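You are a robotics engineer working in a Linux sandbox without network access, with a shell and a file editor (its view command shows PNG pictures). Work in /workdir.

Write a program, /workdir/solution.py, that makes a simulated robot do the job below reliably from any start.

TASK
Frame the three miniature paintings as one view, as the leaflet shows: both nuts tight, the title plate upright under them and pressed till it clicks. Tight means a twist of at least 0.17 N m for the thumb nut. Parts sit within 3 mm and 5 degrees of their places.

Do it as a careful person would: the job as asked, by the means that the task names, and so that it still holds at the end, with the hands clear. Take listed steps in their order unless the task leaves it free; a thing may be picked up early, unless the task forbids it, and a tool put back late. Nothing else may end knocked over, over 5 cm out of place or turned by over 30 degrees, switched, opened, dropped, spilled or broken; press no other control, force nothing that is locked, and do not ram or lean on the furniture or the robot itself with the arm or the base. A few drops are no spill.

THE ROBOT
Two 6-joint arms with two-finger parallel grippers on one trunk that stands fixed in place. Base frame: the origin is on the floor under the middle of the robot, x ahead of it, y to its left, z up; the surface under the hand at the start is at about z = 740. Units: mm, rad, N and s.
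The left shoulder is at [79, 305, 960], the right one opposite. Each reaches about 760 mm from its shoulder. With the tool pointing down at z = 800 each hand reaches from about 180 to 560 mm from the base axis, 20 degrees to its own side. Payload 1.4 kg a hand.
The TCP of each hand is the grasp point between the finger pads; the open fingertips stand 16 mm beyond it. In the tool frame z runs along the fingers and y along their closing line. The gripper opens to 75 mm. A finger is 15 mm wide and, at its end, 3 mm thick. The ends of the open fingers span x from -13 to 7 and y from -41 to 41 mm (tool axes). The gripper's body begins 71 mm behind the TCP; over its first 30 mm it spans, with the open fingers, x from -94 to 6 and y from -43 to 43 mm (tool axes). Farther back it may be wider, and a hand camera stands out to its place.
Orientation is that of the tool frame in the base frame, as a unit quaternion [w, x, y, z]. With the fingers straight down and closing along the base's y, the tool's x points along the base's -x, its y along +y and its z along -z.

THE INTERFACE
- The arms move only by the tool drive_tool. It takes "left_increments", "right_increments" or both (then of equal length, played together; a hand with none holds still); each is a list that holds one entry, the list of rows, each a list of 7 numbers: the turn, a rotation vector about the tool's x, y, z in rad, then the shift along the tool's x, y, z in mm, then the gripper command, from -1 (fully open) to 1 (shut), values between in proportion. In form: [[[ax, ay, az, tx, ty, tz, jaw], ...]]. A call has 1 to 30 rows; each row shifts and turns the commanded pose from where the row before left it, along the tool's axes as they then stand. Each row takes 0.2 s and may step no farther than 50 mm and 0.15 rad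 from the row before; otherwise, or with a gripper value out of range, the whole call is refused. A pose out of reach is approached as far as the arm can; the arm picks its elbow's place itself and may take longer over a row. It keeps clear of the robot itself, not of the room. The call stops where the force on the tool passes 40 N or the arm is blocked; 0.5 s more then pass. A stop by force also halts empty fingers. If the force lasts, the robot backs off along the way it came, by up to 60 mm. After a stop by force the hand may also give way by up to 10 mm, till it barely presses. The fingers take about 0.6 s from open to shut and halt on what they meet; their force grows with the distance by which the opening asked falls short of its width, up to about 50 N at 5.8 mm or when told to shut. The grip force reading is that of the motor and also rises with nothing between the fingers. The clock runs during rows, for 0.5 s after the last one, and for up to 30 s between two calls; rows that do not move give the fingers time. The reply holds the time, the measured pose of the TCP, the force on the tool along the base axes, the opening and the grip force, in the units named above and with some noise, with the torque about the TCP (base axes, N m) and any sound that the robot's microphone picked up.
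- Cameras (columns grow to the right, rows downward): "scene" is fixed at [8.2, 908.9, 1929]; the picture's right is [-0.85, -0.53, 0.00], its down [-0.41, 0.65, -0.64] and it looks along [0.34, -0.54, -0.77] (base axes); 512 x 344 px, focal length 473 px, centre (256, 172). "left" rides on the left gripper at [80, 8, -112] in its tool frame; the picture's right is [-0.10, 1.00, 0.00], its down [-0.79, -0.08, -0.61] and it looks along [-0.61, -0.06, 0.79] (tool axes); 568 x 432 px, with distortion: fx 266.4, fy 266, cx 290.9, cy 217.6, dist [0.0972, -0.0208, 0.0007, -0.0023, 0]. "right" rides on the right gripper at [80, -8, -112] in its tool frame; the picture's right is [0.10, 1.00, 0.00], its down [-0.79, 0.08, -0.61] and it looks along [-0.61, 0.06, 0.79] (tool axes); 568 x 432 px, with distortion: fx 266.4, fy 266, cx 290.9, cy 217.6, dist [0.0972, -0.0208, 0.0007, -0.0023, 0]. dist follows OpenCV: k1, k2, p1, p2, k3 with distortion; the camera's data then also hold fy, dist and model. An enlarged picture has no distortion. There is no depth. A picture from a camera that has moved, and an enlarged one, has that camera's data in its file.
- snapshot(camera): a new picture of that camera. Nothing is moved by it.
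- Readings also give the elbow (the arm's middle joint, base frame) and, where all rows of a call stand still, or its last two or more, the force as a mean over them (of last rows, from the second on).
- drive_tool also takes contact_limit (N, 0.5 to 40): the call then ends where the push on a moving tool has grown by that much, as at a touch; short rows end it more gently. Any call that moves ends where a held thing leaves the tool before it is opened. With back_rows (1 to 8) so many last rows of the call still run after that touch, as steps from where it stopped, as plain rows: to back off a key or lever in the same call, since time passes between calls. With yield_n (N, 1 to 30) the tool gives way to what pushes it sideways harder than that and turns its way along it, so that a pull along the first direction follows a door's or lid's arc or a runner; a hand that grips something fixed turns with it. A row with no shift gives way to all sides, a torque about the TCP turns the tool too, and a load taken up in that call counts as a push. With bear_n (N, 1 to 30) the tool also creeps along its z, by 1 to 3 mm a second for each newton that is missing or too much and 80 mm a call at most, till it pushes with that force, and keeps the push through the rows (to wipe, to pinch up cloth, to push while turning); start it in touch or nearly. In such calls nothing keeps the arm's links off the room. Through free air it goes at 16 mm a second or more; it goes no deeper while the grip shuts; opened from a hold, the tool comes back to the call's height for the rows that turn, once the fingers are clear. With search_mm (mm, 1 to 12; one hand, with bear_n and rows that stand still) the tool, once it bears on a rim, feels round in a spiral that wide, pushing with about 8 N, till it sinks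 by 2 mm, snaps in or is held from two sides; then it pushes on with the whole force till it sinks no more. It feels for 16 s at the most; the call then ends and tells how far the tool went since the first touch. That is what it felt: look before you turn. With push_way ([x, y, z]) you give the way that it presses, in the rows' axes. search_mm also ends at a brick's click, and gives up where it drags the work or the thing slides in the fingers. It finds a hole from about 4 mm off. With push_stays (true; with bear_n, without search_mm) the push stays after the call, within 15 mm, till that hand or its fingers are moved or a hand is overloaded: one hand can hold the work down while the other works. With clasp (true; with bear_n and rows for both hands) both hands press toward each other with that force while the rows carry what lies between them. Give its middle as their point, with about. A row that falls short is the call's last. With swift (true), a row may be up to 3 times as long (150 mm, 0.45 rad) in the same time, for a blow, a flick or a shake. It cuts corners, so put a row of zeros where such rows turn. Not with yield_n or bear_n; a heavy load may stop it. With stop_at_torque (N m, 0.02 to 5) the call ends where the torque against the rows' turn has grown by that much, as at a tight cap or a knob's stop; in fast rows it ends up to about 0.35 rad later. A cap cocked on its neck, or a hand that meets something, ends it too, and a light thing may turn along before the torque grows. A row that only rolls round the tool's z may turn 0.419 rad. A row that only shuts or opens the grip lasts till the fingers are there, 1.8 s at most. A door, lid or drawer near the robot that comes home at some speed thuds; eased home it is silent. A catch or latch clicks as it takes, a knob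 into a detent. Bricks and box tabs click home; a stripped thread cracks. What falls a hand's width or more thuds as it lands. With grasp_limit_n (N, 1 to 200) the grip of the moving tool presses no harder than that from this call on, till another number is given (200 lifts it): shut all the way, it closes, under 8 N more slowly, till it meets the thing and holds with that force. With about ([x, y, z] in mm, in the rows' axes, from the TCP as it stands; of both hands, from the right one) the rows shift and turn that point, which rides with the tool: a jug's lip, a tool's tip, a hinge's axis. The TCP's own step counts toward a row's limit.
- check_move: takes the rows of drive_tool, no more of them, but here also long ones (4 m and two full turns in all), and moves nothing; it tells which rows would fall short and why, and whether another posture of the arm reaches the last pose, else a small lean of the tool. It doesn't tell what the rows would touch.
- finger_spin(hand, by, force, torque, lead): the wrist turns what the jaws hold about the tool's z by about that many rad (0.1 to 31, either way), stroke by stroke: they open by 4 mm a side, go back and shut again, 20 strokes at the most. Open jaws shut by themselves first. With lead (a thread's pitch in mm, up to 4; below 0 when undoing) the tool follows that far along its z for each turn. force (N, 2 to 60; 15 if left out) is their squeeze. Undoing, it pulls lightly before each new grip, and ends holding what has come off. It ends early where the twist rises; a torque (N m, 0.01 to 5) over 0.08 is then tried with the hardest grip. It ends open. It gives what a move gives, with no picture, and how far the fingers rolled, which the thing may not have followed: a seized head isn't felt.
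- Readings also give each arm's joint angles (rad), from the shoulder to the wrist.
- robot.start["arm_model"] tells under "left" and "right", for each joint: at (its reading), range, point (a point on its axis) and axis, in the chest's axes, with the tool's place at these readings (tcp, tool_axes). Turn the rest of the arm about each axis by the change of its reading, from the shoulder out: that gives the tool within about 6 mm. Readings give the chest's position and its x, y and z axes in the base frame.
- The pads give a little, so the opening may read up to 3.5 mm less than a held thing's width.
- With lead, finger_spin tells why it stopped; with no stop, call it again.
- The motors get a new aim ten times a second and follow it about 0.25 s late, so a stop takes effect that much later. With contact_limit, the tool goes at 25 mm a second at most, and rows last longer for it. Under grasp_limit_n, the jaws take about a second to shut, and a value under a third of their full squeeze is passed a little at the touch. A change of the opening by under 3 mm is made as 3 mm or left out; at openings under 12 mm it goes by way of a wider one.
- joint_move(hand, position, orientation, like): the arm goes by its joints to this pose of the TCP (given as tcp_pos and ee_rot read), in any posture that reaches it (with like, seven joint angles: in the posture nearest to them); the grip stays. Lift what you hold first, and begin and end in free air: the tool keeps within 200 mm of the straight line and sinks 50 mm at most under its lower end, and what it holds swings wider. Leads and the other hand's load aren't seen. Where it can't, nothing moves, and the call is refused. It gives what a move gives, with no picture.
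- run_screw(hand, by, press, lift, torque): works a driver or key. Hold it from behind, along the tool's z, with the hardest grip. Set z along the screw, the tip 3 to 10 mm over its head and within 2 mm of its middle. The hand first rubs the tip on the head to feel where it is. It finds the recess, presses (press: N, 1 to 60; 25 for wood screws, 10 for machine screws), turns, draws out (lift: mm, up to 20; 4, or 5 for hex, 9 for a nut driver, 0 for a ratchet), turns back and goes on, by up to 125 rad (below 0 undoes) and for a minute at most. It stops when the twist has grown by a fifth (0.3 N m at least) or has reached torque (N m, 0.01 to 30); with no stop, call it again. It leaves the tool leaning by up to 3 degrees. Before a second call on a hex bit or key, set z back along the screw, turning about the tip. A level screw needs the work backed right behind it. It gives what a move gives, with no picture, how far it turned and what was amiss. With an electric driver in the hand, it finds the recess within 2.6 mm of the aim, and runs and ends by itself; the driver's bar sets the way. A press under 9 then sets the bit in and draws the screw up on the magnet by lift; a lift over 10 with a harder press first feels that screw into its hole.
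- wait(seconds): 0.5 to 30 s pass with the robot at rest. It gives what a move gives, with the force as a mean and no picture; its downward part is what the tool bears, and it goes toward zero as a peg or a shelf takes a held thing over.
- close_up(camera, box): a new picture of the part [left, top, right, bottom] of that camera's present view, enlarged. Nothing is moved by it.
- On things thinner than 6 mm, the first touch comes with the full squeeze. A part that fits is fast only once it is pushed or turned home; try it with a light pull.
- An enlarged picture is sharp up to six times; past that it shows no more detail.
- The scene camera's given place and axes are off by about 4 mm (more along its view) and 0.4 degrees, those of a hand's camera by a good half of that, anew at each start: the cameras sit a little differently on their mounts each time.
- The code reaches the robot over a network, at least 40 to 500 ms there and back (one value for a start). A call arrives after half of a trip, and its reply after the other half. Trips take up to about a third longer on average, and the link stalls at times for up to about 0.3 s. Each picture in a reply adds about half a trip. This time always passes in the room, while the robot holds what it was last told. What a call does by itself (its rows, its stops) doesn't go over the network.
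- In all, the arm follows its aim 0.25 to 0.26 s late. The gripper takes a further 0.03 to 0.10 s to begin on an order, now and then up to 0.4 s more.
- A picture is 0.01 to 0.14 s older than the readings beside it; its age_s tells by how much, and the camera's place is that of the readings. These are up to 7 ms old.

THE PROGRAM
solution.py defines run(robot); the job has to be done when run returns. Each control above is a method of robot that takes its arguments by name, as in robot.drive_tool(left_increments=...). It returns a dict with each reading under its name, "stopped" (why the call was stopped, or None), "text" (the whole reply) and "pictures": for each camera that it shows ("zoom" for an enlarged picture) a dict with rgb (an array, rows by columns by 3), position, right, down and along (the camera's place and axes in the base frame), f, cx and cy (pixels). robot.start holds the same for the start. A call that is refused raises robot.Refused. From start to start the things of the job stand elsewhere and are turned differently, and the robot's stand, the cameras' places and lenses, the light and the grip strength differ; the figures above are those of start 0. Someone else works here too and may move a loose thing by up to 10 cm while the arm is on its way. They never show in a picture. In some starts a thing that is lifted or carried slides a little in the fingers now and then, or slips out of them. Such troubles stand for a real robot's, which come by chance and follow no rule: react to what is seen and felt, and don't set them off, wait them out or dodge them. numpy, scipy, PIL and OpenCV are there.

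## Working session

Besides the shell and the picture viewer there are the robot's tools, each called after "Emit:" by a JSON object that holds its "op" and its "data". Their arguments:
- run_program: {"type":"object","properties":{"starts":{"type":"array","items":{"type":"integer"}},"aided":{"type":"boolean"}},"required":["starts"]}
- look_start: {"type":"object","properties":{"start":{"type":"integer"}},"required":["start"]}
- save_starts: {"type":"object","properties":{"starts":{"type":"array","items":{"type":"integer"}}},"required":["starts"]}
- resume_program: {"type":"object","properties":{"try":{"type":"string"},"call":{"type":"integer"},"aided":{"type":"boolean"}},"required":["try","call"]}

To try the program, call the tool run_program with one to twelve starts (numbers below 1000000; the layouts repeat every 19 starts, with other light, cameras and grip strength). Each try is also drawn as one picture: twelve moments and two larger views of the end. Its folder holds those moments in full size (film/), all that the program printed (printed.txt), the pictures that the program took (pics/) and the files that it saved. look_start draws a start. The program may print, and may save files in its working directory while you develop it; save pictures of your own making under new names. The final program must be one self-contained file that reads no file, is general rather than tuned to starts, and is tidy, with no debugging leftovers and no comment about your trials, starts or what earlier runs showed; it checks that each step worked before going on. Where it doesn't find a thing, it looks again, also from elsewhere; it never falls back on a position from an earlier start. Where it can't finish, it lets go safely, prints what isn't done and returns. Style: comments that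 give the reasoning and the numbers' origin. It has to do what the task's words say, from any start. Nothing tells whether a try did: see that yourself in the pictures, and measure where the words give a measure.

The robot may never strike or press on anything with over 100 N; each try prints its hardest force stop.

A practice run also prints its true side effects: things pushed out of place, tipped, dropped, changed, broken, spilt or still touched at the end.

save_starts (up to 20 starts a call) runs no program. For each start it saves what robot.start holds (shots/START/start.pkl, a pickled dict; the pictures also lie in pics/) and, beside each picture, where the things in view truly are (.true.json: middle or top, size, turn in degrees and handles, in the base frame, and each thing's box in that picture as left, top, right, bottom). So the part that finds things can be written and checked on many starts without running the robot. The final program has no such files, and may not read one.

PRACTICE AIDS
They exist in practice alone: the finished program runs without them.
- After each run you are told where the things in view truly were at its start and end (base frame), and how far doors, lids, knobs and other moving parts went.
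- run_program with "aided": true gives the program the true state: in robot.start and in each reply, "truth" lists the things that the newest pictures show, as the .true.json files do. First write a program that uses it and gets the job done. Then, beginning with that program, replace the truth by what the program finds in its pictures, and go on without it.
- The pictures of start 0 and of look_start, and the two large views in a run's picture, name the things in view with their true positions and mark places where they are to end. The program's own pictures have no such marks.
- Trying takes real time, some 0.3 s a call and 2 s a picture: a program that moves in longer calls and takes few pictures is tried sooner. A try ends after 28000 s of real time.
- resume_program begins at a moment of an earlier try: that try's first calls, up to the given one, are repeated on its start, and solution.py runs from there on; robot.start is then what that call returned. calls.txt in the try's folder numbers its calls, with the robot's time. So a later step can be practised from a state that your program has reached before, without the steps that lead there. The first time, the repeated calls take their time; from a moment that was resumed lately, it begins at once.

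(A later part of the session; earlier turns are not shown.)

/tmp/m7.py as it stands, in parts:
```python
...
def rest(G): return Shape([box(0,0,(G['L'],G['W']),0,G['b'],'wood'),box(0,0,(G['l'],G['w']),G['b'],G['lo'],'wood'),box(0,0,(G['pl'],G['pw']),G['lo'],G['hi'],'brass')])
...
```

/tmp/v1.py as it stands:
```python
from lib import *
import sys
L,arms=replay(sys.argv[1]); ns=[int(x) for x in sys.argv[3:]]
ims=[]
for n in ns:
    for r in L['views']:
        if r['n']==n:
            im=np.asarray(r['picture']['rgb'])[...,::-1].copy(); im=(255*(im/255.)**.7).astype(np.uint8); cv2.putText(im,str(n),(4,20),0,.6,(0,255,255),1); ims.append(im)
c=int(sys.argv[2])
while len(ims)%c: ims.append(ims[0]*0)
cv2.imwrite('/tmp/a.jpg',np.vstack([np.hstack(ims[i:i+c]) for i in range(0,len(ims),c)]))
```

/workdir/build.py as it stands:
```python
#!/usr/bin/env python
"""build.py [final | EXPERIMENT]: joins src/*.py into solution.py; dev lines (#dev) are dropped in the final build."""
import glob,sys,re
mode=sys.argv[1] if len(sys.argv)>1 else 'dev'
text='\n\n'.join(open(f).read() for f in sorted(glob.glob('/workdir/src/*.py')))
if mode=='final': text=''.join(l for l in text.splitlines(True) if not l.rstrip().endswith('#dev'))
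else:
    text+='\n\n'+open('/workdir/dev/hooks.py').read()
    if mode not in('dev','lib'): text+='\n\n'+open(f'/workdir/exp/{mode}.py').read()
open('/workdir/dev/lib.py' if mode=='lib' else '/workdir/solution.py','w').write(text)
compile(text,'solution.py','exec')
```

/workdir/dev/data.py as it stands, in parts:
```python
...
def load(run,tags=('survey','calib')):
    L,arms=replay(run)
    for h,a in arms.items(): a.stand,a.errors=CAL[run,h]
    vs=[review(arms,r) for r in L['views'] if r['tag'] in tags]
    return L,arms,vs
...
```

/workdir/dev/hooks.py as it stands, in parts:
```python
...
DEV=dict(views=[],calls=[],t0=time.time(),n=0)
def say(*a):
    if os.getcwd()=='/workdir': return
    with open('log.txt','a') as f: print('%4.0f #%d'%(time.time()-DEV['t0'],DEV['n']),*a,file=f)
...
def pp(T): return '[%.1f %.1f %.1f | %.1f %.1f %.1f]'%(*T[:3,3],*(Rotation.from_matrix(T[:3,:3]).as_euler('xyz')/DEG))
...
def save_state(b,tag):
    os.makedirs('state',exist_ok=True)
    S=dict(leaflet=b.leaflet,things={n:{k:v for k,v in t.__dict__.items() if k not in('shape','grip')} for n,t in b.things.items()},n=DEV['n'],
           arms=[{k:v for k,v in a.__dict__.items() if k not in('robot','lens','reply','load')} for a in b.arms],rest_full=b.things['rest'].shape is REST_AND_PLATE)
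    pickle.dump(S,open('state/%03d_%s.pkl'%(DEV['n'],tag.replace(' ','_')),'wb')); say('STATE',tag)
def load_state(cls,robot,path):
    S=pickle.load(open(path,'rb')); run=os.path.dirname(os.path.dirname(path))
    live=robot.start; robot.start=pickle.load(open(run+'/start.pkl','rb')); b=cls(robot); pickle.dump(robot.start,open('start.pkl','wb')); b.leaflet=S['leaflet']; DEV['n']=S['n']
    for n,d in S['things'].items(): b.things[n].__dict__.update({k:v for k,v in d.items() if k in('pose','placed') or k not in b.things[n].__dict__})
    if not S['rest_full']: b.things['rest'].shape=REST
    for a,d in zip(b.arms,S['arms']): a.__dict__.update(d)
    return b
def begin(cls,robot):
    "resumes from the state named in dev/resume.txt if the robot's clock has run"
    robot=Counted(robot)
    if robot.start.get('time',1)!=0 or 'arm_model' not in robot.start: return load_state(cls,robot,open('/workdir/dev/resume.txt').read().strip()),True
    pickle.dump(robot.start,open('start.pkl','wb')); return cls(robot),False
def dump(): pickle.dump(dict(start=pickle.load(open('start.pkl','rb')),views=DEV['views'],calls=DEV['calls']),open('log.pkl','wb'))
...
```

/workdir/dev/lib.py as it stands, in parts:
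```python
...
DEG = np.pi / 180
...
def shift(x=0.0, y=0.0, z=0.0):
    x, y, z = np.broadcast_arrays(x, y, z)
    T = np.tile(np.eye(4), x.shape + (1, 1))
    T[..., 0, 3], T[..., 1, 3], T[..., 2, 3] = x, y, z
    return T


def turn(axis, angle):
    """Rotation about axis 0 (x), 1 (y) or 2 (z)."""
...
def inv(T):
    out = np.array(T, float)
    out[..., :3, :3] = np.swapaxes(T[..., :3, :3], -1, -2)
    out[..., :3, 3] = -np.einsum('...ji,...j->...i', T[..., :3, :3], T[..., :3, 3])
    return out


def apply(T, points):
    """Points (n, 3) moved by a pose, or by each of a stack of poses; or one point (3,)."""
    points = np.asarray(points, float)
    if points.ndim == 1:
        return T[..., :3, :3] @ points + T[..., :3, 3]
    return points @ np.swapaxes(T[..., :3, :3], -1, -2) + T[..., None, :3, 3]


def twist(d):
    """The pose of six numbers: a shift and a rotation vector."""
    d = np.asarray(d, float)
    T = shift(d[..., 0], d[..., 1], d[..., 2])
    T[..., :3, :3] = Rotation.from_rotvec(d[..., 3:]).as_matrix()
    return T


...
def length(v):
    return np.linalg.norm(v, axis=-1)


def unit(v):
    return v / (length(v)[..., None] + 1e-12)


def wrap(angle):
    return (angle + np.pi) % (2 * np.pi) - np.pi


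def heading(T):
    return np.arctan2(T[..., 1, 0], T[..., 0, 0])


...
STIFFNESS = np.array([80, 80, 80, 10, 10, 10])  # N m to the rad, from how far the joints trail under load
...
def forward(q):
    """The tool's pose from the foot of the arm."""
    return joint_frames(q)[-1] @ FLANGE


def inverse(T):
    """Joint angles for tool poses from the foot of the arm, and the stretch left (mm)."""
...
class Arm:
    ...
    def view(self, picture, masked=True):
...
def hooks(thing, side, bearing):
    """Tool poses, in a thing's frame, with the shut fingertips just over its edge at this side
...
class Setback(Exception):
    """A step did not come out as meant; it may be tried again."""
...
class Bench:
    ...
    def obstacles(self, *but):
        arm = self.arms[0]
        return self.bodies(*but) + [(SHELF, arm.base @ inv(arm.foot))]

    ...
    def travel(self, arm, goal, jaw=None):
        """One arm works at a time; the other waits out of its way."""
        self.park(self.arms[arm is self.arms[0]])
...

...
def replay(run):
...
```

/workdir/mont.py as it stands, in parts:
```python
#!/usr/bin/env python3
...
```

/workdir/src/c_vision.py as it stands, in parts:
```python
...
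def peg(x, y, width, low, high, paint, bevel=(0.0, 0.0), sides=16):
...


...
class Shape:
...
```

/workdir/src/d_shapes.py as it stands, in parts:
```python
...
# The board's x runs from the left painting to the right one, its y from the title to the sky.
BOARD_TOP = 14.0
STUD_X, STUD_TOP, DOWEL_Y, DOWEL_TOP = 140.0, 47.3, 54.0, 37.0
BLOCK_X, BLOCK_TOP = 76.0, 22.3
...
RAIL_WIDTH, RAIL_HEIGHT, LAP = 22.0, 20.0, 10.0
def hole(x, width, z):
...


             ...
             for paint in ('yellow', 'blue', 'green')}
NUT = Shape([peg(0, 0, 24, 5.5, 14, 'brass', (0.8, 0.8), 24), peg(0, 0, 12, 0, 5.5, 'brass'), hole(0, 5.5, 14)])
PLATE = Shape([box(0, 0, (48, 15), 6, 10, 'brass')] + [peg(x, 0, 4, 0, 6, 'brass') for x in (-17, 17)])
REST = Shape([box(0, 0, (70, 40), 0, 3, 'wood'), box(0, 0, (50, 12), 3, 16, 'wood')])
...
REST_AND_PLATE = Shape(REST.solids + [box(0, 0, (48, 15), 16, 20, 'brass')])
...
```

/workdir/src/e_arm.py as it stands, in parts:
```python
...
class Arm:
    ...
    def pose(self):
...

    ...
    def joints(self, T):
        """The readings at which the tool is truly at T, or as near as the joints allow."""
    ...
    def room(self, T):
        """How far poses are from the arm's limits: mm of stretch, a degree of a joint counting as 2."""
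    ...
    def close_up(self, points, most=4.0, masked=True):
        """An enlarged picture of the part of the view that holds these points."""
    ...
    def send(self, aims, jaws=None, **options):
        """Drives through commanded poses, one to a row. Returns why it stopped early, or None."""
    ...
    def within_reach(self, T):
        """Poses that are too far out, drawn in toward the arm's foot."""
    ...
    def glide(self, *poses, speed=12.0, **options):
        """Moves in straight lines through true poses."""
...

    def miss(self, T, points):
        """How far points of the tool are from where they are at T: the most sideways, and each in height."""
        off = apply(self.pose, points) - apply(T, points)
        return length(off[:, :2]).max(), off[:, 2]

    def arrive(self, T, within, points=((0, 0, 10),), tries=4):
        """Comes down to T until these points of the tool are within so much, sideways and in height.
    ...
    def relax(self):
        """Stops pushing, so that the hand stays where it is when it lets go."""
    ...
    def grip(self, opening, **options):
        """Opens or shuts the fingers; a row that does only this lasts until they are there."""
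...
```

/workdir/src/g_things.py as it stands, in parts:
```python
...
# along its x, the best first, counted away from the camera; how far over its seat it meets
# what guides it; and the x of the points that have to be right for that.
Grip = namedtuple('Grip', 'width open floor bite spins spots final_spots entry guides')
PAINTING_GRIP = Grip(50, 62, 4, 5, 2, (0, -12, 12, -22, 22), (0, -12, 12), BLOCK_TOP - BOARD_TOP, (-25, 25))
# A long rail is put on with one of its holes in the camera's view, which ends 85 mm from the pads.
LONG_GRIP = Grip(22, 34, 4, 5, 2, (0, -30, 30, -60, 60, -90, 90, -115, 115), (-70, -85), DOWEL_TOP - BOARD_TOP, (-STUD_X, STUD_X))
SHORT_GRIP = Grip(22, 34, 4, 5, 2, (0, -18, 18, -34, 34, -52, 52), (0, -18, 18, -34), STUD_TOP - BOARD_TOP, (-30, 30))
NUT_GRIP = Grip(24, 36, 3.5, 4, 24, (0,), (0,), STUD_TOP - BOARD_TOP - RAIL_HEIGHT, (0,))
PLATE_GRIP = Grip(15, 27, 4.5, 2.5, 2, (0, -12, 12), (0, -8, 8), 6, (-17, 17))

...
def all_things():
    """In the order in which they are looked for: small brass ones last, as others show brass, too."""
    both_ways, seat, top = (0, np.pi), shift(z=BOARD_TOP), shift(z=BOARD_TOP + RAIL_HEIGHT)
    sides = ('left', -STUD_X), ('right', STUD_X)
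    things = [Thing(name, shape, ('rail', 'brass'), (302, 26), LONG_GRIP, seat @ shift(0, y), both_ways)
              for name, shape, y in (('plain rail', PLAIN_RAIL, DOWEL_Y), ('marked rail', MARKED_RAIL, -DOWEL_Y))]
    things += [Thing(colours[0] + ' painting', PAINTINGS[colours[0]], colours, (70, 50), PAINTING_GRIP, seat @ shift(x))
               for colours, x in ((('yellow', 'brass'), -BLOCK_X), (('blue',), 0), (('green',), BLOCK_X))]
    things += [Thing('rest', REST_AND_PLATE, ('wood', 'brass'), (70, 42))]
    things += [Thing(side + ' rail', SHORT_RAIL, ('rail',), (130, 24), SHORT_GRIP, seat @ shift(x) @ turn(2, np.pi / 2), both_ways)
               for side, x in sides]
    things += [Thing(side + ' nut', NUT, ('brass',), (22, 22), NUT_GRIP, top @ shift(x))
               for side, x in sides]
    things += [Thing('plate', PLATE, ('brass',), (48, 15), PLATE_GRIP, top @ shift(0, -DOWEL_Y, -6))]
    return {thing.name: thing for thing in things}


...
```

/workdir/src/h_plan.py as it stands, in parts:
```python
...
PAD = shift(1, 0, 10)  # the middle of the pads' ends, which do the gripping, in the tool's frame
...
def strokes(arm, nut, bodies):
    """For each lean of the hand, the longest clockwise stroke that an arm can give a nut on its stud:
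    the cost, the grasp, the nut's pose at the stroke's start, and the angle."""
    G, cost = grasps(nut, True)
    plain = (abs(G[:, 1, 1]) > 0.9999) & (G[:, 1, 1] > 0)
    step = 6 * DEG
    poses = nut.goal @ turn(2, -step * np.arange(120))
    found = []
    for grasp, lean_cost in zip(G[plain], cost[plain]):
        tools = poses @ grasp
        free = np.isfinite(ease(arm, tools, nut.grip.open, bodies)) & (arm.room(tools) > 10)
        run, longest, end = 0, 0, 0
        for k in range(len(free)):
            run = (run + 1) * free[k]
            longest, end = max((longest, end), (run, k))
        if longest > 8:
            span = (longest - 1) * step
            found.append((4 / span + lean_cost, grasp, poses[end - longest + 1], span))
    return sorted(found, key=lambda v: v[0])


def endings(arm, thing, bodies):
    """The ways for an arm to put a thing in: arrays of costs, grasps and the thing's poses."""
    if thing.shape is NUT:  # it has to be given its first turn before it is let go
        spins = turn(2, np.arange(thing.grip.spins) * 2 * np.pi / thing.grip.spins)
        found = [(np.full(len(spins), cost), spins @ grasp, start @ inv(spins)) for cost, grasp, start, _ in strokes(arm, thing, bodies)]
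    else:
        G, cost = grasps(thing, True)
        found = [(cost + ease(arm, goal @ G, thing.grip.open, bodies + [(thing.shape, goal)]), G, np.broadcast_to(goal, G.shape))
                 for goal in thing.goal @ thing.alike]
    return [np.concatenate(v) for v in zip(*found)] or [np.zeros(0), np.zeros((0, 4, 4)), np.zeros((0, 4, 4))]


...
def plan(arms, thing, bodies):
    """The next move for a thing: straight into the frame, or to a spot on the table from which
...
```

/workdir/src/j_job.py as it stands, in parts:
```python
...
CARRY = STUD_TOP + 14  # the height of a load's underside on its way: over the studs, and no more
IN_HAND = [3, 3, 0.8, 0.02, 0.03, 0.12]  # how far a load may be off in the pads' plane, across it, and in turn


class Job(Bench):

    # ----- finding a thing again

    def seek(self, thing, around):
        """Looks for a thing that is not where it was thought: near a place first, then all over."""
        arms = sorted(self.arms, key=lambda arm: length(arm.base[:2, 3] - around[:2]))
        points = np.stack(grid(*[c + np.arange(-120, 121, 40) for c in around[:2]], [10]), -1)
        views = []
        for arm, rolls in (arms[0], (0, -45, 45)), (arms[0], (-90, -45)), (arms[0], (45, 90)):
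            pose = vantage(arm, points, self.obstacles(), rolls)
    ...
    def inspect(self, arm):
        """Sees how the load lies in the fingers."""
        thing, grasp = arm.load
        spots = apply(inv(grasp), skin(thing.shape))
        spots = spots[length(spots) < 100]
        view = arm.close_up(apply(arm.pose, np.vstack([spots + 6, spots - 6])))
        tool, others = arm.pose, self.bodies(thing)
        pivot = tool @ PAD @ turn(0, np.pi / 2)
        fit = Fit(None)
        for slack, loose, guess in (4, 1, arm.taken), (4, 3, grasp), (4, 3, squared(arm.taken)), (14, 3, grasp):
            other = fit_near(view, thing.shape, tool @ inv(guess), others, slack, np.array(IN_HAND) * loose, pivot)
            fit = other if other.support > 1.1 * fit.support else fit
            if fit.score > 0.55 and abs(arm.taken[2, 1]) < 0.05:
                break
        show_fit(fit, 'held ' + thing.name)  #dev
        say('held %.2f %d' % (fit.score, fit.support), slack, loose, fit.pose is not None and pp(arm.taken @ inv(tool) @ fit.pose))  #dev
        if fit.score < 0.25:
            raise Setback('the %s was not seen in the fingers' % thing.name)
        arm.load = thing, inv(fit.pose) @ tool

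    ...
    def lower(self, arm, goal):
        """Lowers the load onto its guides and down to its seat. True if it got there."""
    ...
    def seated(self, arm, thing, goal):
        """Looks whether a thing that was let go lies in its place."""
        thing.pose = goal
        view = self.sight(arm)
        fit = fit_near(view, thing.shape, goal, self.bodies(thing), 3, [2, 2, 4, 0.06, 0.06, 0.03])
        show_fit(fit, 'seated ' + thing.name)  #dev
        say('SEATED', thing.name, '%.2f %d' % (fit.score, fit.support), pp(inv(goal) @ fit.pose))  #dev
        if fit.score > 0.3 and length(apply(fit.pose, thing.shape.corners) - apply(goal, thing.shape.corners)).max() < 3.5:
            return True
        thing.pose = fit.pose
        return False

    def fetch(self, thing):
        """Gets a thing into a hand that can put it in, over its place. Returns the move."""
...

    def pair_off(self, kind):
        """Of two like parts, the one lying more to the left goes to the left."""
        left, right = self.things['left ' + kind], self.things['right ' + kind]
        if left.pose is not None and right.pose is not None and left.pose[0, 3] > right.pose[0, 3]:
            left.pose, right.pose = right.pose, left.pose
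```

```bash
cd /workdir && python - <<'E'
def sub(f,*pairs):
    s=open(f).read()
    for a,b in pairs:
        assert s.count(a)==1,(f,a,s.count(a))
        s=s.replace(a,b)
    open(f,'w').write(s)
sub('src/d_shapes.py',
("BOARD_TOP = 14.0\n","BOARD_TOP, SEAT = 14.0, 14.8  # the board's edge, and the level at which parts lie on it\n"),
("140.0, 47.3, 54.0, 37.0","140.0, 47.6, 54.0, 37.0"),
("NUT = Shape([peg(0, 0, 24, 5.5, 14, 'brass', (0.8, 0.8), 24), peg(0, 0, 12, 0, 5.5, 'brass'), hole(0, 5.5, 14)])",
"""NUT = Shape([peg(0, 0, 23.3, 3.4, 13.95, 'brass', (0.7, 1.6), 24), peg(0, 0, 21.9, 13, 14, 'mirror', sides=24),
             peg(0, 0, 12, 0, 3.4, 'brass'), hole(0, 6.7, 14)])
THREAD, PITCH = 6.0, 1.0  # a nut drops onto its stud until it is this far from the rail"""))
sub('src/g_things.py',
("""# what guides it; and the x of the points that have to be right for that.
Grip = namedtuple('Grip', 'width open floor bite spins spots final_spots entry guides')""",
"""# what guides it; the x of the points that have to be right for that; and how far it may tip in the pads.
Grip = namedtuple('Grip', 'width open floor bite spins spots final_spots entry guides play')"""),
("BLOCK_TOP - BOARD_TOP, (-25, 25))","BLOCK_TOP - SEAT, (-25, 25), 0.12)"),
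("DOWEL_TOP - BOARD_TOP, (-STUD_X, STUD_X))","DOWEL_TOP - SEAT, (-STUD_X, STUD_X), 0.12)"),
("STUD_TOP - BOARD_TOP, (-30, 30))","STUD_TOP - SEAT, (-30, 30), 0.12)"),
("NUT_GRIP = Grip(24, 36, 3.5, 4, 24, (0,), (0,), STUD_TOP - BOARD_TOP - RAIL_HEIGHT, (0,))","NUT_GRIP = Grip(24, 40, 3.5, 4, 24, (0,), (0,), STUD_TOP - SEAT - RAIL_HEIGHT - THREAD, (0,), 0.03)"),
("6, (-17, 17))","6, (-17, 17), 0.06)"),
("shift(z=BOARD_TOP), shift(z=BOARD_TOP + RAIL_HEIGHT)","shift(z=SEAT), shift(z=SEAT + RAIL_HEIGHT)"))
sub('src/h_plan.py',
("    poses = nut.goal @ turn(2, -step * np.arange(120))","    poses = nut.goal @ shift(z=THREAD / 2) @ turn(2, -step * np.arange(120))"),
("spins @ grasp, start @ inv(spins)) for cost, grasp, start, _ in strokes(arm, thing, bodies)]","spins @ grasp, start @ shift(z=THREAD / 2) @ inv(spins))\n                 for cost, grasp, start, _ in strokes(arm, thing, bodies)]"))
sub('src/j_job.py',
("IN_HAND = [3, 3, 0.8, 0.02, 0.03, 0.12]  # how far a load may be off in the pads' plane, across it, and in turn","IN_HAND = [3, 3, 0.8, 0.02, 0.03]  # how far a load may be off in the pads' plane, across it, and in turn"),
("np.array(IN_HAND) * loose","np.r_[IN_HAND, thing.grip.play] * loose"),
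("    def pair_off(self, kind):",'''    # ----- the nuts

    @staticmethod
    def twist_on(arm):
        """The clockwise twist on the hand (N m): the mean of the reading and of the roll joint's wind-up."""
        wound = (arm.q - inverse(inv(arm.foot) @ arm.aim)[0])[5] * STIFFNESS[5]
        return (arm.reply[arm.name + '_moment'][2] + wound) / 2

    def tighten(self, arm, axis, grasp, angle, limit):
        """Turns on in steps of 3 degrees, each some 0.05 N m. Returns the greatest twist."""
        arm.grip(0, grasp_limit_n=200)
        twists = [0.0]
        for angle in np.arange(angle + 3 * DEG, limit, 3 * DEG)[:12]:
            arm.steer(axis @ turn(2, -angle) @ grasp)
            twists.append(self.twist_on(arm))
            if twists[-1] > TIGHT or (len(twists) > 4 and twists[-1] < TIGHT / 2):
                break
        say('tighten', np.array(twists), arm.opening)  #dev
        return max(twists)

    def stroke(self, arm, axis, grasp, span):
        """Turns the nut in the fingers clockwise. Returns the angle, and whether it is tight."""
        angles = np.linspace(0, span, int(span / 0.25) + 2)[1:]
        stopped = arm.steer(axis @ turn(2, -angles) @ grasp, swift=True, stop_at_torque=0.12)
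        angle = wrap(-heading(inv(axis) @ arm.pose @ inv(grasp)) - span / 2) + span / 2
        say('stroke %.0f %.2f' % (angle / DEG, self.twist_on(arm)), arm.opening, stopped, nut_truth())  #dev
        if not 20 < arm.opening < 27:
            raise Setback('the fingers came off the nut')
        return angle, (stopped or self.twist_on(arm) > TIGHT / 2) and self.tighten(arm, axis, grasp, angle, span + 4 * DEG) > TIGHT

    def run_down(self, arm, nut):
        """Screws a nut on its stud down, stroke by stroke, until it is tight."""
        _, grasp, start, span = strokes(arm, nut, self.obstacles(nut))[0]
        over, first = shift(z=22), start @ grasp
        while nut.turned < 2 * np.pi * (THREAD / PITCH + 4):
            # The hand goes back above the nut: it wanders by 5 mm on the way, and could catch on the rail.
            arm.grip(nut.grip.open)
            angle = wrap(-heading(inv(start) @ arm.pose @ inv(grasp)) - span / 2) + span / 2
            back = over @ start @ turn(2, -np.linspace(angle, 0, int(abs(angle) / 0.33) + 2)) @ grasp
            arm.steer(np.concatenate([back[:1], back, shift(z=np.array([22, 14, 8, 4, 0])) @ first]), swift=True)
            aside, up = arm.miss(first, [PAD[:3, 3]])
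            say('back', apply(arm.pose, PAD[:3, 3]) - apply(first, PAD[:3, 3]))  #dev
            if aside > 2.5 or abs(up[0]) > 2.5:
                arm.arrive(first, (2, 2))
            arm.grip(0, grasp_limit_n=35)
            angle, tight = self.stroke(arm, shift(z=-2) @ start, grasp, span)
            nut.turned += angle
            if tight:
                return
        raise Setback('the %s does not get tight' % nut.name)

    def screw_on(self, nut):
        move = self.fetch(nut)
        arm = move.arm
        if not self.lower(arm, move.to):
            raise Setback('the %s would not go on' % nut.name)
        span = min(strokes(arm, nut, self.obstacles(nut)), key=lambda way: abs(way[1][2, 0] - move.grasp[2, 0]))[3]
        arm.grip(0, grasp_limit_n=35)
        nut.turned = self.stroke(arm, shift(z=-5) @ move.to, inv(move.to) @ arm.pose, span)[0]
        nut.pose, arm.load = nut.goal, None
        self.run_down(arm, nut)
        say('turns', nut.turned / 2 / np.pi, nut_truth())  #dev
        arm.relax()
        arm.grip(nut.grip.open)
        arm.glide(shift(z=20) @ arm.pose, arm.within_reach(shift(z=40) @ arm.pose), speed=15)
        if not self.seated(arm, nut, nut.goal):
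            raise Setback('the %s does not lie right' % nut.name)
        nut.placed = True

    def pair_off(self, kind):'''),
("\n\nclass Job(Bench):","""# The twist to be read on a tight nut: 0.17 N m is asked, friction reads as 0.1, and the reading scatters by 0.06.
TIGHT = 0.4


class Job(Bench):"""))
sub('src/e_arm.py',
("    def miss(self, T, points):",'''    def steer(self, poses, **options):
        """Drives through true poses, one to a row."""
        return self.send(self.foot @ forward(self.joints(poses.reshape(-1, 4, 4)) + self.bias), **options)

    def miss(self, T, points):'''))
E
cat >> dev/hooks.py <<'E'
def nut_truth(): return [(t['centre'],t['yaw'],t['tilt']) for t in DEV.get('truth') or [] if 'nut' in t['name'] and t['centre'][2]>770]
def truth_of(*tag): return [(t['name'],t['centre'],t['yaw'],t['tilt']) for t in DEV.get('truth') or [] if any(k in t['name'] for k in tag)]
E
cat > dev/sub.py <<'E'
def sub(f,*pairs):
    s=open(f).read()
    for a,b in pairs:
        assert s.count(a)==1,(f,a,s.count(a))
        s=s.replace(a,b)
    open(f,'w').write(s)
E
cat > exp/nut4.py <<'E'
def run(robot):
    b,resumed=begin(Job,robot)
    try:
        for t in b.things.values():
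            if t.placed: t.pose=shift(z=.8)@t.pose
        for n in 'right nut','left nut':
            b.screw_on(b.things[n]); save_state(b,n)
        plate=b.things['plate']; rest=b.things['rest']
        move=plan(b.arms,plate,b.obstacles(plate,rest)+[(REST,rest.pose)]); arm=move.arm
        say(arm.name,move.final,pp(move.grasp),pp(plate.pose),truth_of('plate'))
        for d,r in (40,0),(30,60),(30,-60):
            T=shift(z=d)@plate.pose@turn(2,r*DEG)@move.grasp
            if arm.room(T)>3:
                b.travel(arm,T,60); arm.close_up(apply(rest.pose,REST_AND_PLATE.corners),4)
        arm.close_up(apply(plate.pose,PLATE.corners),6)
    except Setback as e: say('SETBACK',e); print(e)
    finally: dump()
E
./build.py nut4 && echo /workdir/runs/020_start15/state/266_right_rail.pkl > dev/resume.txt
```

```text
(no output)
```

Emit:
{"op": "resume_program", "data": {"try": "020_start15", "call": 266, "aided": true}}

```text
start 15: the program ran to its end; ended at 618 s after 70 calls; force stops 0; side effects: none; picture: runs/025_start15/film.png
truly, at the start (base frame, mm): miniature painting middle [373.0, 78.0, 748.0], turned -53.0 degrees; miniature painting middle [518.0, -558.0, 748.0], turned -18.0 degrees; miniature painting middle [360.0, 210.0, 748.0], turned 71.0 degrees; marked long frame rail middle [596.0, -537.0, 750.0], turned -90.0 degrees; long frame rail middle [527.0, 268.0, 750.0], turned 90.0 degrees; short frame rail middle [250.0, 11.0, 750.0], turned -136.0 degrees; short frame rail middle [297.0, -461.0, 750.0], turned 146.0 degrees; thumb nut middle [461.0, 32.0, 747.0], turned -99.0 degrees; thumb nut middle [474.0, 211.0, 747.0], turned -16.0 degrees; title plate middle [473.0, -446.0, 755.0], turned -95.0 degrees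; plate rest middle [473.0, -446.0, 748.0], turned -95.0 degrees; backing board middle [480.0, -200.0, 767.0], turned -90.0 degrees
truly, at the end (base frame, mm): miniature painting middle [480.0, -124.0, 763.0], turned -90.0 degrees; miniature painting middle [479.0, -200.0, 763.0], turned -90.0 degrees; miniature painting middle [479.0, -276.0, 763.0], turned -90.0 degrees; marked long frame rail middle [425.0, -200.0, 765.0], turned 90.0 degrees; long frame rail middle [533.0, -200.0, 765.0], turned 90.0 degrees; short frame rail middle [480.0, -60.0, 765.0], turned 0.0 degrees; short frame rail middle [479.0, -340.0, 765.0], turned 180.0 degrees; thumb nut middle [479.0, -340.0, 782.0], turned -161.0 degrees; thumb nut middle [474.0, 211.0, 747.0], turned -16.0 degrees; title plate middle [473.0, -446.0, 755.0], turned -95.0 degrees; plate rest middle [473.0, -446.0, 748.0], turned -95.0 degrees; backing board middle [480.0, -200.0, 767.0], turned -90.0 degrees; leaflet middle [766.0, -255.0, 873.0], turned -98.0 degrees
the right nut does not lie right
```

```bash
cd /workdir && cat runs/025_start15/log.txt | sed -e 's/  */ /g' | cut -c1-230; ./mont.py /tmp/a.jpg 2 $(ls runs/025_start15/fits/* | tail -4)
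```

```text
 2 #266 PLAN right nut ('right', True, '1.5', '[-0.9 -1.6 19.8 | 180.0 -5.0 60.0]', '[140.0 0.0 40.8 | 0.0 0.0 -36.0]')
 2 #266 route 45 0 5.5
 12 #268 look right nut 0.70 157 [1.5 0.1 -0.5 | -0.3 0.1 1.9]
 15 #269 arrive [0.61 1.76 1.86] 1.9
 18 #270 arrive [-1.96 -0.21 1.53] 2.0
 20 #271 arrive [ 1.42 -0.64 -1.27] 1.6
 25 #273 gripped right nut 22.2 [ 0.2 -0.66 0.26]
 29 #274 route 20 0 2.0
 38 #276 held 0.81 118 4 1 [0.8 0.9 0.1 | -0.9 -0.7 0.4]
 39 #277 board 0.62 328 [1.1 1.4 -0.7 | 0.7 0.6 0.3]
 40 #277 to goal [-2.3 -0.5 21.4 | -1.2 -0.7 0.8]
 43 #278 arrive [0.01 0.41 1.51] 0.4
 44 #279 held 0.79 114 4 1 [0.8 0.8 -0.1 | -1.2 -0.8 1.1]
 46 #280 board 0.61 298 [-0.1 0.5 -0.6 | 0.5 0.6 0.2]
 46 #280 to goal [-0.2 -0.6 11.4 | 0.2 0.6 0.8]
 50 #281 level 0.7999999999999972 [[-0.28 1.17 3.64]] [-1.5 0.5 2. ]
 61 #282 pushed [[ 0.03 0.08 -1.24]] [ 1.5 -1.1 1. ]
 68 #285 held 0.80 120 4 1 [0.8 0.8 0.3 | -1.9 -0.5 1.0]
 69 #286 board 0.60 287 [-0.5 0.2 -0.7 | 0.5 0.7 0.3]
 70 #286 to goal [-0.4 0.0 -1.2 | -0.8 0.4 0.6]
 70 #286 heights [-1.22]
 95 #288 stroke 233 0.12 22.4 None [([480.0, -340.0, 787.0], -12.0, 0)]
 104 #290 back [0.23 2.56 3.62]
 107 #291 arrive [0.19 2.53 3.77] 2.5
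 109 #292 arrive [-0.03 -1.6 -0.01] 1.6
 127 #294 stroke 234 0.06 22.7 None [([480.0, -340.0, 787.0], 111.0, 0)]
 133 #296 back [-0.13 -1.21 -0.62]
 153 #298 stroke 234 0.07 22.9 None [([480.0, -340.0, 786.0], -124.0, 0)]
 160 #300 back [-0.84 0.93 0.06]
 178 #302 stroke 233 0.08 22.9 None [([479.0, -340.0, 785.0], 4.0, 0)]
 184 #304 back [-0.96 -0.42 -0.16]
 201 #306 stroke 234 0.06 22.2 None [([479.0, -340.0, 785.0], 133.0, 0)]
 208 #308 back [-0.12 -1.41 -0.66]
 222 #310 stroke 234 0.07 22.4 None [([479.0, -340.0, 784.0], -102.0, 0)]
 228 #312 back [-1.27 -0.94 1.62]
 247 #314 stroke 233 0.08 22.7 None [([479.0, -340.0, 783.0], 22.0, 0)]
 252 #316 back [ 0.27 -2. -0.03]
 272 #318 stroke 234 0.06 22.9 None [([479.0, -340.0, 783.0], 147.0, 0)]
 279 #320 back [ 0.29 -1.29 0.42]
 301 #322 stroke 234 0.02 22.9 None [([479.0, -340.0, 782.0], -86.0, 0)]
 307 #324 back [-1.45 -2.73 -1.3 ]
 309 #325 arrive [ 0.2 -0.66 -0.08] 0.7
 317 #327 STOP right stopped in row 6 (right hand): the torque grew by the amount asked; the commanded pose is now the measured one
 317 #327 TEXT ['stopped in row 6 (right hand): the torque grew by the amount asked; the commanded pose is now the measured one']
 317 #327 stroke 72 -0.02 22.2 stopped in row 6 (right hand): the torque grew by the amount asked; the commanded pose is now the measured one [([480.0, -340.0, 782.0], -153.0, 0)]
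 329 #332 tighten [0. 0.23 0.32 0.35 0.43] 22.0
 329 #332 turns 6.043455778635813 [([479.0, -340.0, 782.0], -161.0, 0)]
 335 #336 board 0.61 367 [1.5 -0.4 0.6 | 0.0 -0.2 0.2]
 336 #336 SEATED right nut 0.83 78 [-0.4 1.1 -3.1 | -0.8 -0.9 0.0]
 336 #336 SETBACK the right nut does not lie right
```

```bash
cd /workdir && python - <<'E'
import sys; sys.path.insert(0,'dev')
from sub import sub
sub('src/j_job.py',
("""        if fit.score > 0.3 and length(apply(fit.pose, thing.shape.corners) - apply(goal, thing.shape.corners)).max() < 3.5:
            return True
""","""        if fit.score > 0.3:  # one picture tells little of depth, so only what is off across the line of sight counts
            there, due = (apply(inv(view.pose) @ T, fit.outlines[0].points) for T in (fit.pose, goal))
            say('off sight %.1f' % length(np.cross(there - due, unit(due))).max())  #dev
            if length(np.cross(there - due, unit(due))).max() < 2.6:
                return True
"""))
sub('dev/hooks.py',
("    for a,d in zip(b.arms,S['arms']): a.__dict__.update(d)\n","""    for a,d in zip(b.arms,S['arms']):
        a.__dict__.update(d)
        if d.get('held'): a.load=b.things[d['held'][0]],d['held'][1]
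    for t in b.things.values(): t.failures=[(b.arms[h=='right'],T) for h,T in S.get('failures',{}).get(t.name,[])]
"""),
("if k not in('shape','grip')}","if k not in('shape','grip','failures')}"),
("arms=[{k:v for k,v in a.__dict__.items() if k not in('robot','lens','reply','load')} for a in b.arms]","failures={n:[(a.name,T) for a,T in t.failures] for n,t in b.things.items()},\n           arms=[dict({k:v for k,v in a.__dict__.items() if k not in('robot','lens','reply','load')},held=a.load and (a.load[0].name,a.load[1])) for a in b.arms]"),
("if k in('pose','placed') or k not in b.things[n].__dict__","if k not in('goal','alike','size','colours')"))
s=open('exp/nut4.py').read()
s=s.replace("        for n in 'right nut','left nut':","""        L=pickle.load(open('/workdir/runs/025_start15/log.pkl','rb')); a=b.arms[1]; DEV['n']=336
        a.aim=L['calls'][-1]['aim']; a.q=L['calls'][-1]['q']; a.errors=L['views'][-1]['errors']; a.jaw=a.opening=40; a.parked=False
        t=b.things['right nut']; t.pose=t.goal; t.placed=True
        for n in 'left nut',:""").replace("    finally: dump()","    finally: dump(); save_state(b,'end')")
open('exp/nut4.py','w').write(s)
E
./build.py nut4
```

```text
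(no output)
```

Emit:
{"op": "resume_program", "data": {"try": "025_start15", "call": 336, "aided": true}}

```text
start 15: the program ran to its end; ended at 883 s after 134 calls; force stops 0; side effects: none; picture: runs/026_start15/film.png
truly, at the start (base frame, mm): miniature painting middle [373.0, 78.0, 748.0], turned -53.0 degrees; miniature painting middle [518.0, -558.0, 748.0], turned -18.0 degrees; miniature painting middle [360.0, 210.0, 748.0], turned 71.0 degrees; marked long frame rail middle [596.0, -537.0, 750.0], turned -90.0 degrees; long frame rail middle [527.0, 268.0, 750.0], turned 90.0 degrees; short frame rail middle [250.0, 11.0, 750.0], turned -136.0 degrees; short frame rail middle [297.0, -461.0, 750.0], turned 146.0 degrees; thumb nut middle [461.0, 32.0, 747.0], turned -99.0 degrees; thumb nut middle [474.0, 211.0, 747.0], turned -16.0 degrees; title plate middle [473.0, -446.0, 755.0], turned -95.0 degrees; plate rest middle [473.0, -446.0, 748.0], turned -95.0 degrees; backing board middle [480.0, -200.0, 767.0], turned -90.0 degrees
truly, at the end (base frame, mm): miniature painting middle [480.0, -124.0, 763.0], turned -90.0 degrees; miniature painting middle [480.0, -200.0, 763.0], turned -90.0 degrees; miniature painting middle [479.0, -276.0, 763.0], turned -90.0 degrees; marked long frame rail middle [426.0, -200.0, 765.0], turned 90.0 degrees; long frame rail middle [534.0, -200.0, 765.0], turned 90.0 degrees; short frame rail middle [480.0, -60.0, 765.0], turned 0.0 degrees; short frame rail middle [479.0, -341.0, 765.0], turned 180.0 degrees; thumb nut middle [479.0, -340.0, 782.0], turned -161.0 degrees; thumb nut middle [480.0, -60.0, 782.0], turned 37.0 degrees; title plate middle [473.0, -446.0, 755.0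], turned -95.0 degrees; plate rest middle [473.0, -446.0, 748.0], turned -95.0 degrees; backing board middle [480.0, -200.0, 767.0], turned -90.0 degrees; leaflet middle [766.0, -255.0, 873.0], turned -98.0 degrees
```

```bash
cd /workdir && cat runs/026_start15/log.txt | sed -e 's/  */ /g' | cut -c1-200; N=$(grep STATE runs/026_start15/log.txt | tail -1 | sed 's/.*#\([0-9]*\).*/\1/'); ./py /tmp/v1.py 026_start15 2 $(seq $((N-6)) $N)
```

```text
 352 #336 PLAN left nut ('left', True, '2.4', '[-3.6 -2.1 21.0 | 180.0 30.0 -150.0]', '[-140.0 0.0 40.8 | 0.0 0.0 84.0]')
 352 #336 route 0 0 12.8
 355 #337 route 0 0 10.0
 361 #339 look left nut 0.60 117 [3.9 1.7 -0.3 | -0.1 -0.1 2.0]
 363 #340 arrive [-1.57 3.48 4.98] 3.8
 364 #341 arrive [-0.92 1.41 -0.75] 1.7
 368 #343 gripped left nut 22.2 [-0.76 -0.79 -0.01]
 371 #344 route 20 0 2.0
 380 #346 held 0.59 77 4 1 [-1.8 -0.4 0.7 | -0.5 0.6 0.1]
 382 #347 board 0.49 234 [0.4 -1.7 -1.3 | -0.1 0.2 0.2]
 382 #347 to goal [2.5 6.7 16.4 | 0.1 0.7 0.3]
 385 #348 arrive [-3.29 4.42 -0.15] 5.5
 388 #349 arrive [3.39 2.4 4.55] 4.2
 391 #350 arrive [2.7 3.26 4.05] 4.2
 392 #351 held 0.59 79 4 1 [-1.5 -0.3 0.6 | -0.5 0.6 0.2]
 393 #352 board 0.49 242 [0.0 -0.8 -0.7 | -0.1 0.0 0.1]
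 393 #352 to goal [4.0 -3.3 14.9 | -0.6 -0.7 -0.2]
 397 #353 arrive [1.97 1.84 2.84] 2.7
 399 #354 arrive [2.51 0.77 4.46] 2.6
 401 #355 arrive [2.74 0.99 3.67] 2.9
 402 #356 held 0.60 78 4 1 [-1.6 -0.3 0.6 | -0.6 0.6 0.1]
 404 #357 board 0.48 237 [-0.1 -0.1 -0.4 | -0.1 -0.0 0.1]
 404 #357 to goal [1.8 -2.0 14.1 | -0.3 -0.3 -0.1]
 407 #358 arrive [ 0.48 -0.31 0.31] 0.6
 408 #359 held 0.58 78 4 1 [0.1 0.6 -0.3 | -0.3 0.2 -0.3]
 409 #360 board 0.48 242 [0.0 -0.4 -0.1 | -0.1 -0.1 0.2]
 409 #360 to goal [1.5 0.6 9.3 | 0.2 -0.2 -0.5]
 413 #361 arrive [ 1.3 -0.23 1.35] 1.3
 415 #362 arrive [0.57 0.58 2.17] 0.8
 419 #363 arrive [ 0.88 0.11 -1.91] 0.9
 422 #364 level 0.7999999999999972 [[ 0.34 0.12 -0.1 ]] [ 2.6 -2.2 -0.6]
 429 #367 held 0.55 74 4 1 [1.4 1.2 -0.9 | -0.4 -0.2 0.2]
 431 #368 board 0.53 261 [-1.5 0.2 0.9 | 0.2 0.3 0.2]
 431 #368 to goal [1.2 0.9 -1.1 | 0.1 -0.5 0.8]
 431 #368 heights [-1.13]
 444 #370 stroke 125 0.13 22.2 None [([479.0, -340.0, 782.0], -161.0, 0), ([480.0, -60.0, 788.0], -58.0, 0)]
 450 #372 back [1.03 1.75 2.21]
 462 #374 stroke 126 0.07 22.7 None [([479.0, -340.0, 782.0], -161.0, 0), ([479.0, -60.0, 787.0], 179.0, 0)]
 467 #376 back [-0.03 1.85 0.14]
 477 #378 stroke 126 0.01 22.9 None [([479.0, -340.0, 782.0], -161.0, 0), ([479.0, -60.0, 787.0], 53.0, 0)]
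 482 #380 back [1.94 2.13 5.18]
 484 #381 arrive [0.33 0.6 0.59] 0.7
 495 #383 stroke 126 0.05 22.9 None [([479.0, -341.0, 782.0], -161.0, 0), ([479.0, -61.0, 787.0], -73.0, 0)]
 502 #385 back [0.57 1.66 1.52]
 513 #387 stroke 126 -0.01 22.7 None [([479.0, -341.0, 782.0], -161.0, 0), ([480.0, -61.0, 786.0], 160.0, 0)]
 518 #389 back [1.23 1.47 1.83]
 531 #391 stroke 126 0.03 22.2 None [([479.0, -340.0, 782.0], -161.0, 0), ([479.0, -60.0, 786.0], 33.0, 0)]
 536 #393 back [0.59 1.66 3.64]
 537 #394 arrive [1.01 2.08 2.18] 2.3
 539 #395 arrive [-0.34 0.45 1.04] 0.6
 550 #397 stroke 126 0.01 22.7 None [([479.0, -340.0, 782.0], -161.0, 0), ([479.0, -60.0, 785.0], -91.0, 0)]
 558 #399 back [ 1.67 -0.19 3.54]
 560 #400 arrive [ 1.5 -0.34 0.41] 1.5
 573 #402 stroke 126 0.02 22.9 None [([479.0, -340.0, 782.0], -161.0, 0), ([480.0, -60.0, 785.0], 143.0, 0)]
 579 #404 back [-1.97 -0.71 -1.03]
 592 #406 stroke 126 0.01 22.9 None [([480.0, -340.0, 782.0], -161.0, 0), ([480.0, -60.0, 785.0], 16.0, 0)]
 599 #408 back [-3.03 -0.28 -3.27]
 601 #409 arrive [ 0.72 -0.53 0.44] 0.9
 616 #411 stroke 126 -0.01 22.7 None [([479.0, -339.0, 782.0], -161.0, 0), ([480.0, -59.0, 784.0], -112.0, 0)]
 622 #413 back [-0.64 -1.38 -2.6 ]
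 624 #414 arrive [ 0.32 -0.47 -1.56] 0.6
 640 #416 stroke 126 0.04 22.2 None [([480.0, -340.0, 782.0], -161.0, 0), ([480.0, -60.0, 784.0], 122.0, 0)]
 646 #418 back [-2.66 -2.23 -5.39]
 649 #419 arrive [-0.63 -0.29 -2.13] 0.7
 651 #420 arrive [1. 0.98 1.17] 1.4
 668 #422 stroke 126 0.07 22.7 None [([480.0, -340.0, 782.0], -161.0, 0), ([480.0, -60.0, 784.0], -1.0, 0)]
 677 #424 back [0.27 1.67 1.15]
 694 #426 stroke 126 0.06 22.9 None [([479.0, -340.0, 782.0], -161.0, 0), ([479.0, -60.0, 783.0], -127.0, 0)]
 703 #428 back [ 0.23 0.15 -0.62]
 720 #430 stroke 126 0.05 22.9 None [([479.0, -340.0, 782.0], -161.0, 0), ([479.0, -60.0, 783.0], 107.0, 0)]
 729 #432 back [0.61 0.37 0.8 ]
 748 #434 stroke 126 0.05 22.7 None [([479.0, -340.0, 782.0], -161.0, 0), ([479.0, -60.0, 783.0], -20.0, 0)]
 754 #436 back [ 1.22 -0.37 1.54]
 771 #438 stroke 126 0.06 22.2 None [([479.0, -341.0, 782.0], -161.0, 0), ([479.0, -61.0, 782.0], -146.0, 0)]
 781 #440 back [ 2.08 -0.24 2.09]
 800 #442 stroke 125 0.10 22.4 None [([479.0, -341.0, 782.0], -161.0, 0), ([479.0, -61.0, 782.0], 90.0, 0)]
 809 #444 back [2.09 0.83 3.56]
 810 #445 arrive [2.67 0.33 4.64] 2.7
 812 #446 arrive [2.12 2.39 3.41] 3.2
 814 #447 arrive [5.07 4.14 5.7 ] 6.5
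 816 #448 arrive [5.56 3.08 5.52] 6.4
 827 #450 STOP left stopped in row 4 (left hand): the torque grew by the amount asked; the commanded pose is now the measured one
 827 #450 TEXT ['stopped in row 4 (left hand): the torque grew by the amount asked; the commanded pose is now the measured one']
 827 #450 stroke 39 -0.06 22.2 stopped in row 4 (left hand): the torque grew by the amount asked; the commanded pose is now the measured one [([479.0, -340.0, 782.0], -161.0, 0), ([480.0, -60.0, 782.0
 855 #460 tighten [0. 0.16 0.21 0.3 0.25 0.36 0.37 0.38 0.37 0.5 ] 22.0
 855 #460 turns 6.048391630595391 [([479.0, -340.0, 782.0], -161.0, 0), ([480.0, -60.0, 782.0], 37.0, 0)]
 863 #464 board 0.55 421 [-1.0 1.1 0.9 | -0.0 0.1 0.0]
 863 #464 SEATED left nut 0.59 54 [-0.3 -0.1 0.7 | 4.2 -0.9 0.2]
 863 #464 off sight 1.0
 863 #464 STATE left nut
 863 #464 right True [-1.0 0.0 20.5 | 180.0 0.0 -0.0] [247.1 -6.6 9.9 | 0.1 0.2 174.3] [('title plate', [473.0, -446.0, 755.0], -95.0, 0), ('plate rest', [473.0, -446.0, 748.0], -95.0, 0)]
 863 #464 route 0 0 16.9
 868 #465 route 0 0 28.0
 872 #467 route 0 0 12.7
 876 #470 STATE endTraceback (most recent call last):
  File "/tmp/v1.py", line 11, in <module>
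    cv2.imwrite('/tmp/a.jpg',np.vstack([np.hstack(ims[i:i+c]) for i in range(0,len(ims),c)]))
                                        ~~~~~~~~~^^^^^^^^^^^^
    return _nx.concatenate(arrs, 1, dtype=dtype, casting=casting)
           ~~~~~~~~~~~~~~~^^^^^^^^^^^^^^^^^^^^^^^^^^^^^^^^^^^^^^^
ValueError: all the input array dimensions except for the concatenation axis must match exactly, but along dimension 0, the array at index 0 has size 432 and the array at index 1 has size 434
```

```bash
cd /workdir && ./build.py lib && cat > /tmp/c1.py <<'E'
from lib import *
import sys
L,arms=replay(sys.argv[1]); lo,hi=int(sys.argv[2]),int(sys.argv[3])
for c in L['calls']:
    if lo<=c['n']<=hi:
        a=arms[c['hand']]; qc,st=inverse(inv(a.foot)@c['aim'])
        print(c['n'],len(c['rows']),'cmd',qc/DEG,'lag',(qc-c['q'])/DEG,'left %.1f'%st,'F',np.array(c['reply'][a.name+'_force']),[l for l in c['reply']['text'].split('\n') if 'reach' in l])
E
./py /tmp/c1.py 026_start15 344 364; ./py /tmp/c1.py 026_start15 440 450
sed -i 's/im=np.asarray(r\[.picture.\]\[.rgb.\])\[...,::-1\].copy();/im=cv2.resize(np.asarray(r["picture"]["rgb"])[...,::-1].copy(),(568,432));/' /tmp/v1.py; cp /tmp/v1.py dev/v1.py; cp /tmp/c1.py dev/c1.py; ./py dev/v1.py 026_start15 2 465 466 467 468 469 470
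```

```text
344 6 cmd [ -7.94  28.88 108.18  21.61 -22.09 -47.69] lag [-0.04 -0.92  0.4   0.01 -0.27  0.09] left 165.4 F [ 0.7 -0.1 -2.2] []
345 21 cmd [-46.38  67.49  35.7   63.8   29.38  66.56] lag [-0.6  -1.9   2.98 -1.52 -0.14  0.56] left 9.4 F [ 8.2 -9.1 -0.9] []
348 5 cmd [-46.6   69.13  35.    62.99  29.99  66.4 ] lag [-0.59 -1.75  3.49 -1.99  0.07  0.29] left 8.8 F [ 5.9 -6.1 -1. ] []
349 8 cmd [-47.19  67.38  37.    61.    30.07  66.69] lag [-0.49 -1.83  3.08 -2.03 -0.02  0.51] left 10.6 F [ 1.2 -1.2 -0.5] []
350 7 cmd [-47.12  67.32  37.    60.99  30.    66.85] lag [-0.54 -2.    3.2  -2.04 -0.09  0.67] left 10.6 F [ 3.5 -4.3  0. ] []
353 6 cmd [-47.11  67.05  37.59  60.56  30.12  66.78] lag [-0.53 -0.96  0.86 -0.75  0.03  0.49] left 11.1 F [ 6.9 -6.8  0. ] []
354 6 cmd [-47.12  67.9   36.46  61.82  30.14  66.83] lag [-0.42 -0.69  1.28 -0.81  0.05  0.42] left 10.1 F [ 1.7 -1.6  0.2] []
355 6 cmd [-47.05  68.09  36.74  61.77  30.16  66.78] lag [-0.35 -1.01  2.42 -1.31  0.07  0.37] left 10.3 F [ 1.3 -1.2 -0.1] []
358 6 cmd [-47.01  67.77  37.44  61.33  30.22  66.78] lag [-0.43 -1.21  2.14 -1.47  0.13  0.37] left 11.0 F [-1.   2.3  0. ] []
361 7 cmd [-47.08  68.27  36.2   62.46  29.9   67.31] lag [-0.27 -1.11  2.11 -1.36 -0.19  0.33] left 9.9 F [ 0.1 -0.7  0.1] []
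362 6 cmd [-46.9   67.92  37.05  61.89  29.67  67.19] lag [-0.21 -1.06  2.33 -1.54 -0.42  0.21] left 10.6 F [-4.1  4.3 -0.4] []
363 6 cmd [-46.85  67.96  37.05  61.76  29.51  67.11] lag [-0.27 -1.94  3.36 -2.12 -0.07  0.13] left 10.6 F [-0.2  0.5 -0.1] []
364 5 cmd [-46.86  68.07  38.89  59.82  29.51  67.12] lag [-0.28 -1.61  2.91 -2.   -0.18  0.03] left 12.4 F [ 2.6 -2.2 -0.6] []
440 14 cmd [-46.8   67.64  40.59  58.63  29.36  66.77] lag [-0.27 -0.77  1.8  -0.78 -0.05  0.19] left 14.1 F [ 6.8 -8.  -0.9] []
441 1 cmd [-46.8   67.64  40.59  58.63  29.36  66.77] lag [-0.39 -1.34  3.17 -1.99 -0.16  0.19] left 14.1 F [ 1.6 -0.4  1.5] []
442 9 cmd [-37.34  64.7   47.08  52.67 -26.07 -62.64] lag [-0.15 -0.39  1.48 -0.61 -0.58 -0.53] left 21.7 F [-9.9  5.8  0.2] []
443 1 cmd [-37.34  64.7   47.08  52.67 -26.07 -62.64] lag [-0.04 -0.39  1.71 -0.84 -0.64 -0.64] left 21.7 F [-1.8  0.3 -0.7] []
444 14 cmd [-46.8   67.64  40.59  58.63  29.36  66.77] lag [-0.39 -1.06  2.72 -1.35  0.07  0.25] left 14.1 F [-8.   9.8  0.2] []
445 6 cmd [-46.8   67.64  40.59  58.63  29.36  66.77] lag [-0.27 -1.17  3.17 -1.76 -0.05  0.25] left 14.1 F [-2.7  2.7  0.2] []
446 7 cmd [-46.6   67.55  40.59  57.95  29.25  66.7 ] lag [-0.31 -1.55  3.46 -2.27 -0.04  0.18] left 14.1 F [ 1.8 -1.4  0.9] []
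447 7 cmd [-46.63  67.29  40.59  57.71  29.25  66.64] lag [-0.22 -1.81  3.86 -2.17 -0.15  0.07] left 14.1 F [ 0.7 -1.8  0.7] []
448 7 cmd [-46.57  67.03  40.59  57.71  29.17  66.55] lag [-0.05 -2.65  5.01 -3.08 -0.23 -0.03] left 14.1 F [-7.3 10.1 -1.2] []
449 1 cmd [-46.57  67.03  40.59  57.71  29.17  66.55] lag [-0.16 -1.79  2.37 -2.11 -0.63  0.15] left 14.1 F [ 0.3 -0.9 -0.7] []
450 9 cmd [-37.11  64.09  47.08  51.74 -26.25 -62.86] lag [  6.78  10.4  -22.42  25.04 -41.45 -86.98] left 21.7 F [-1.8  3.4  0.1] []
```

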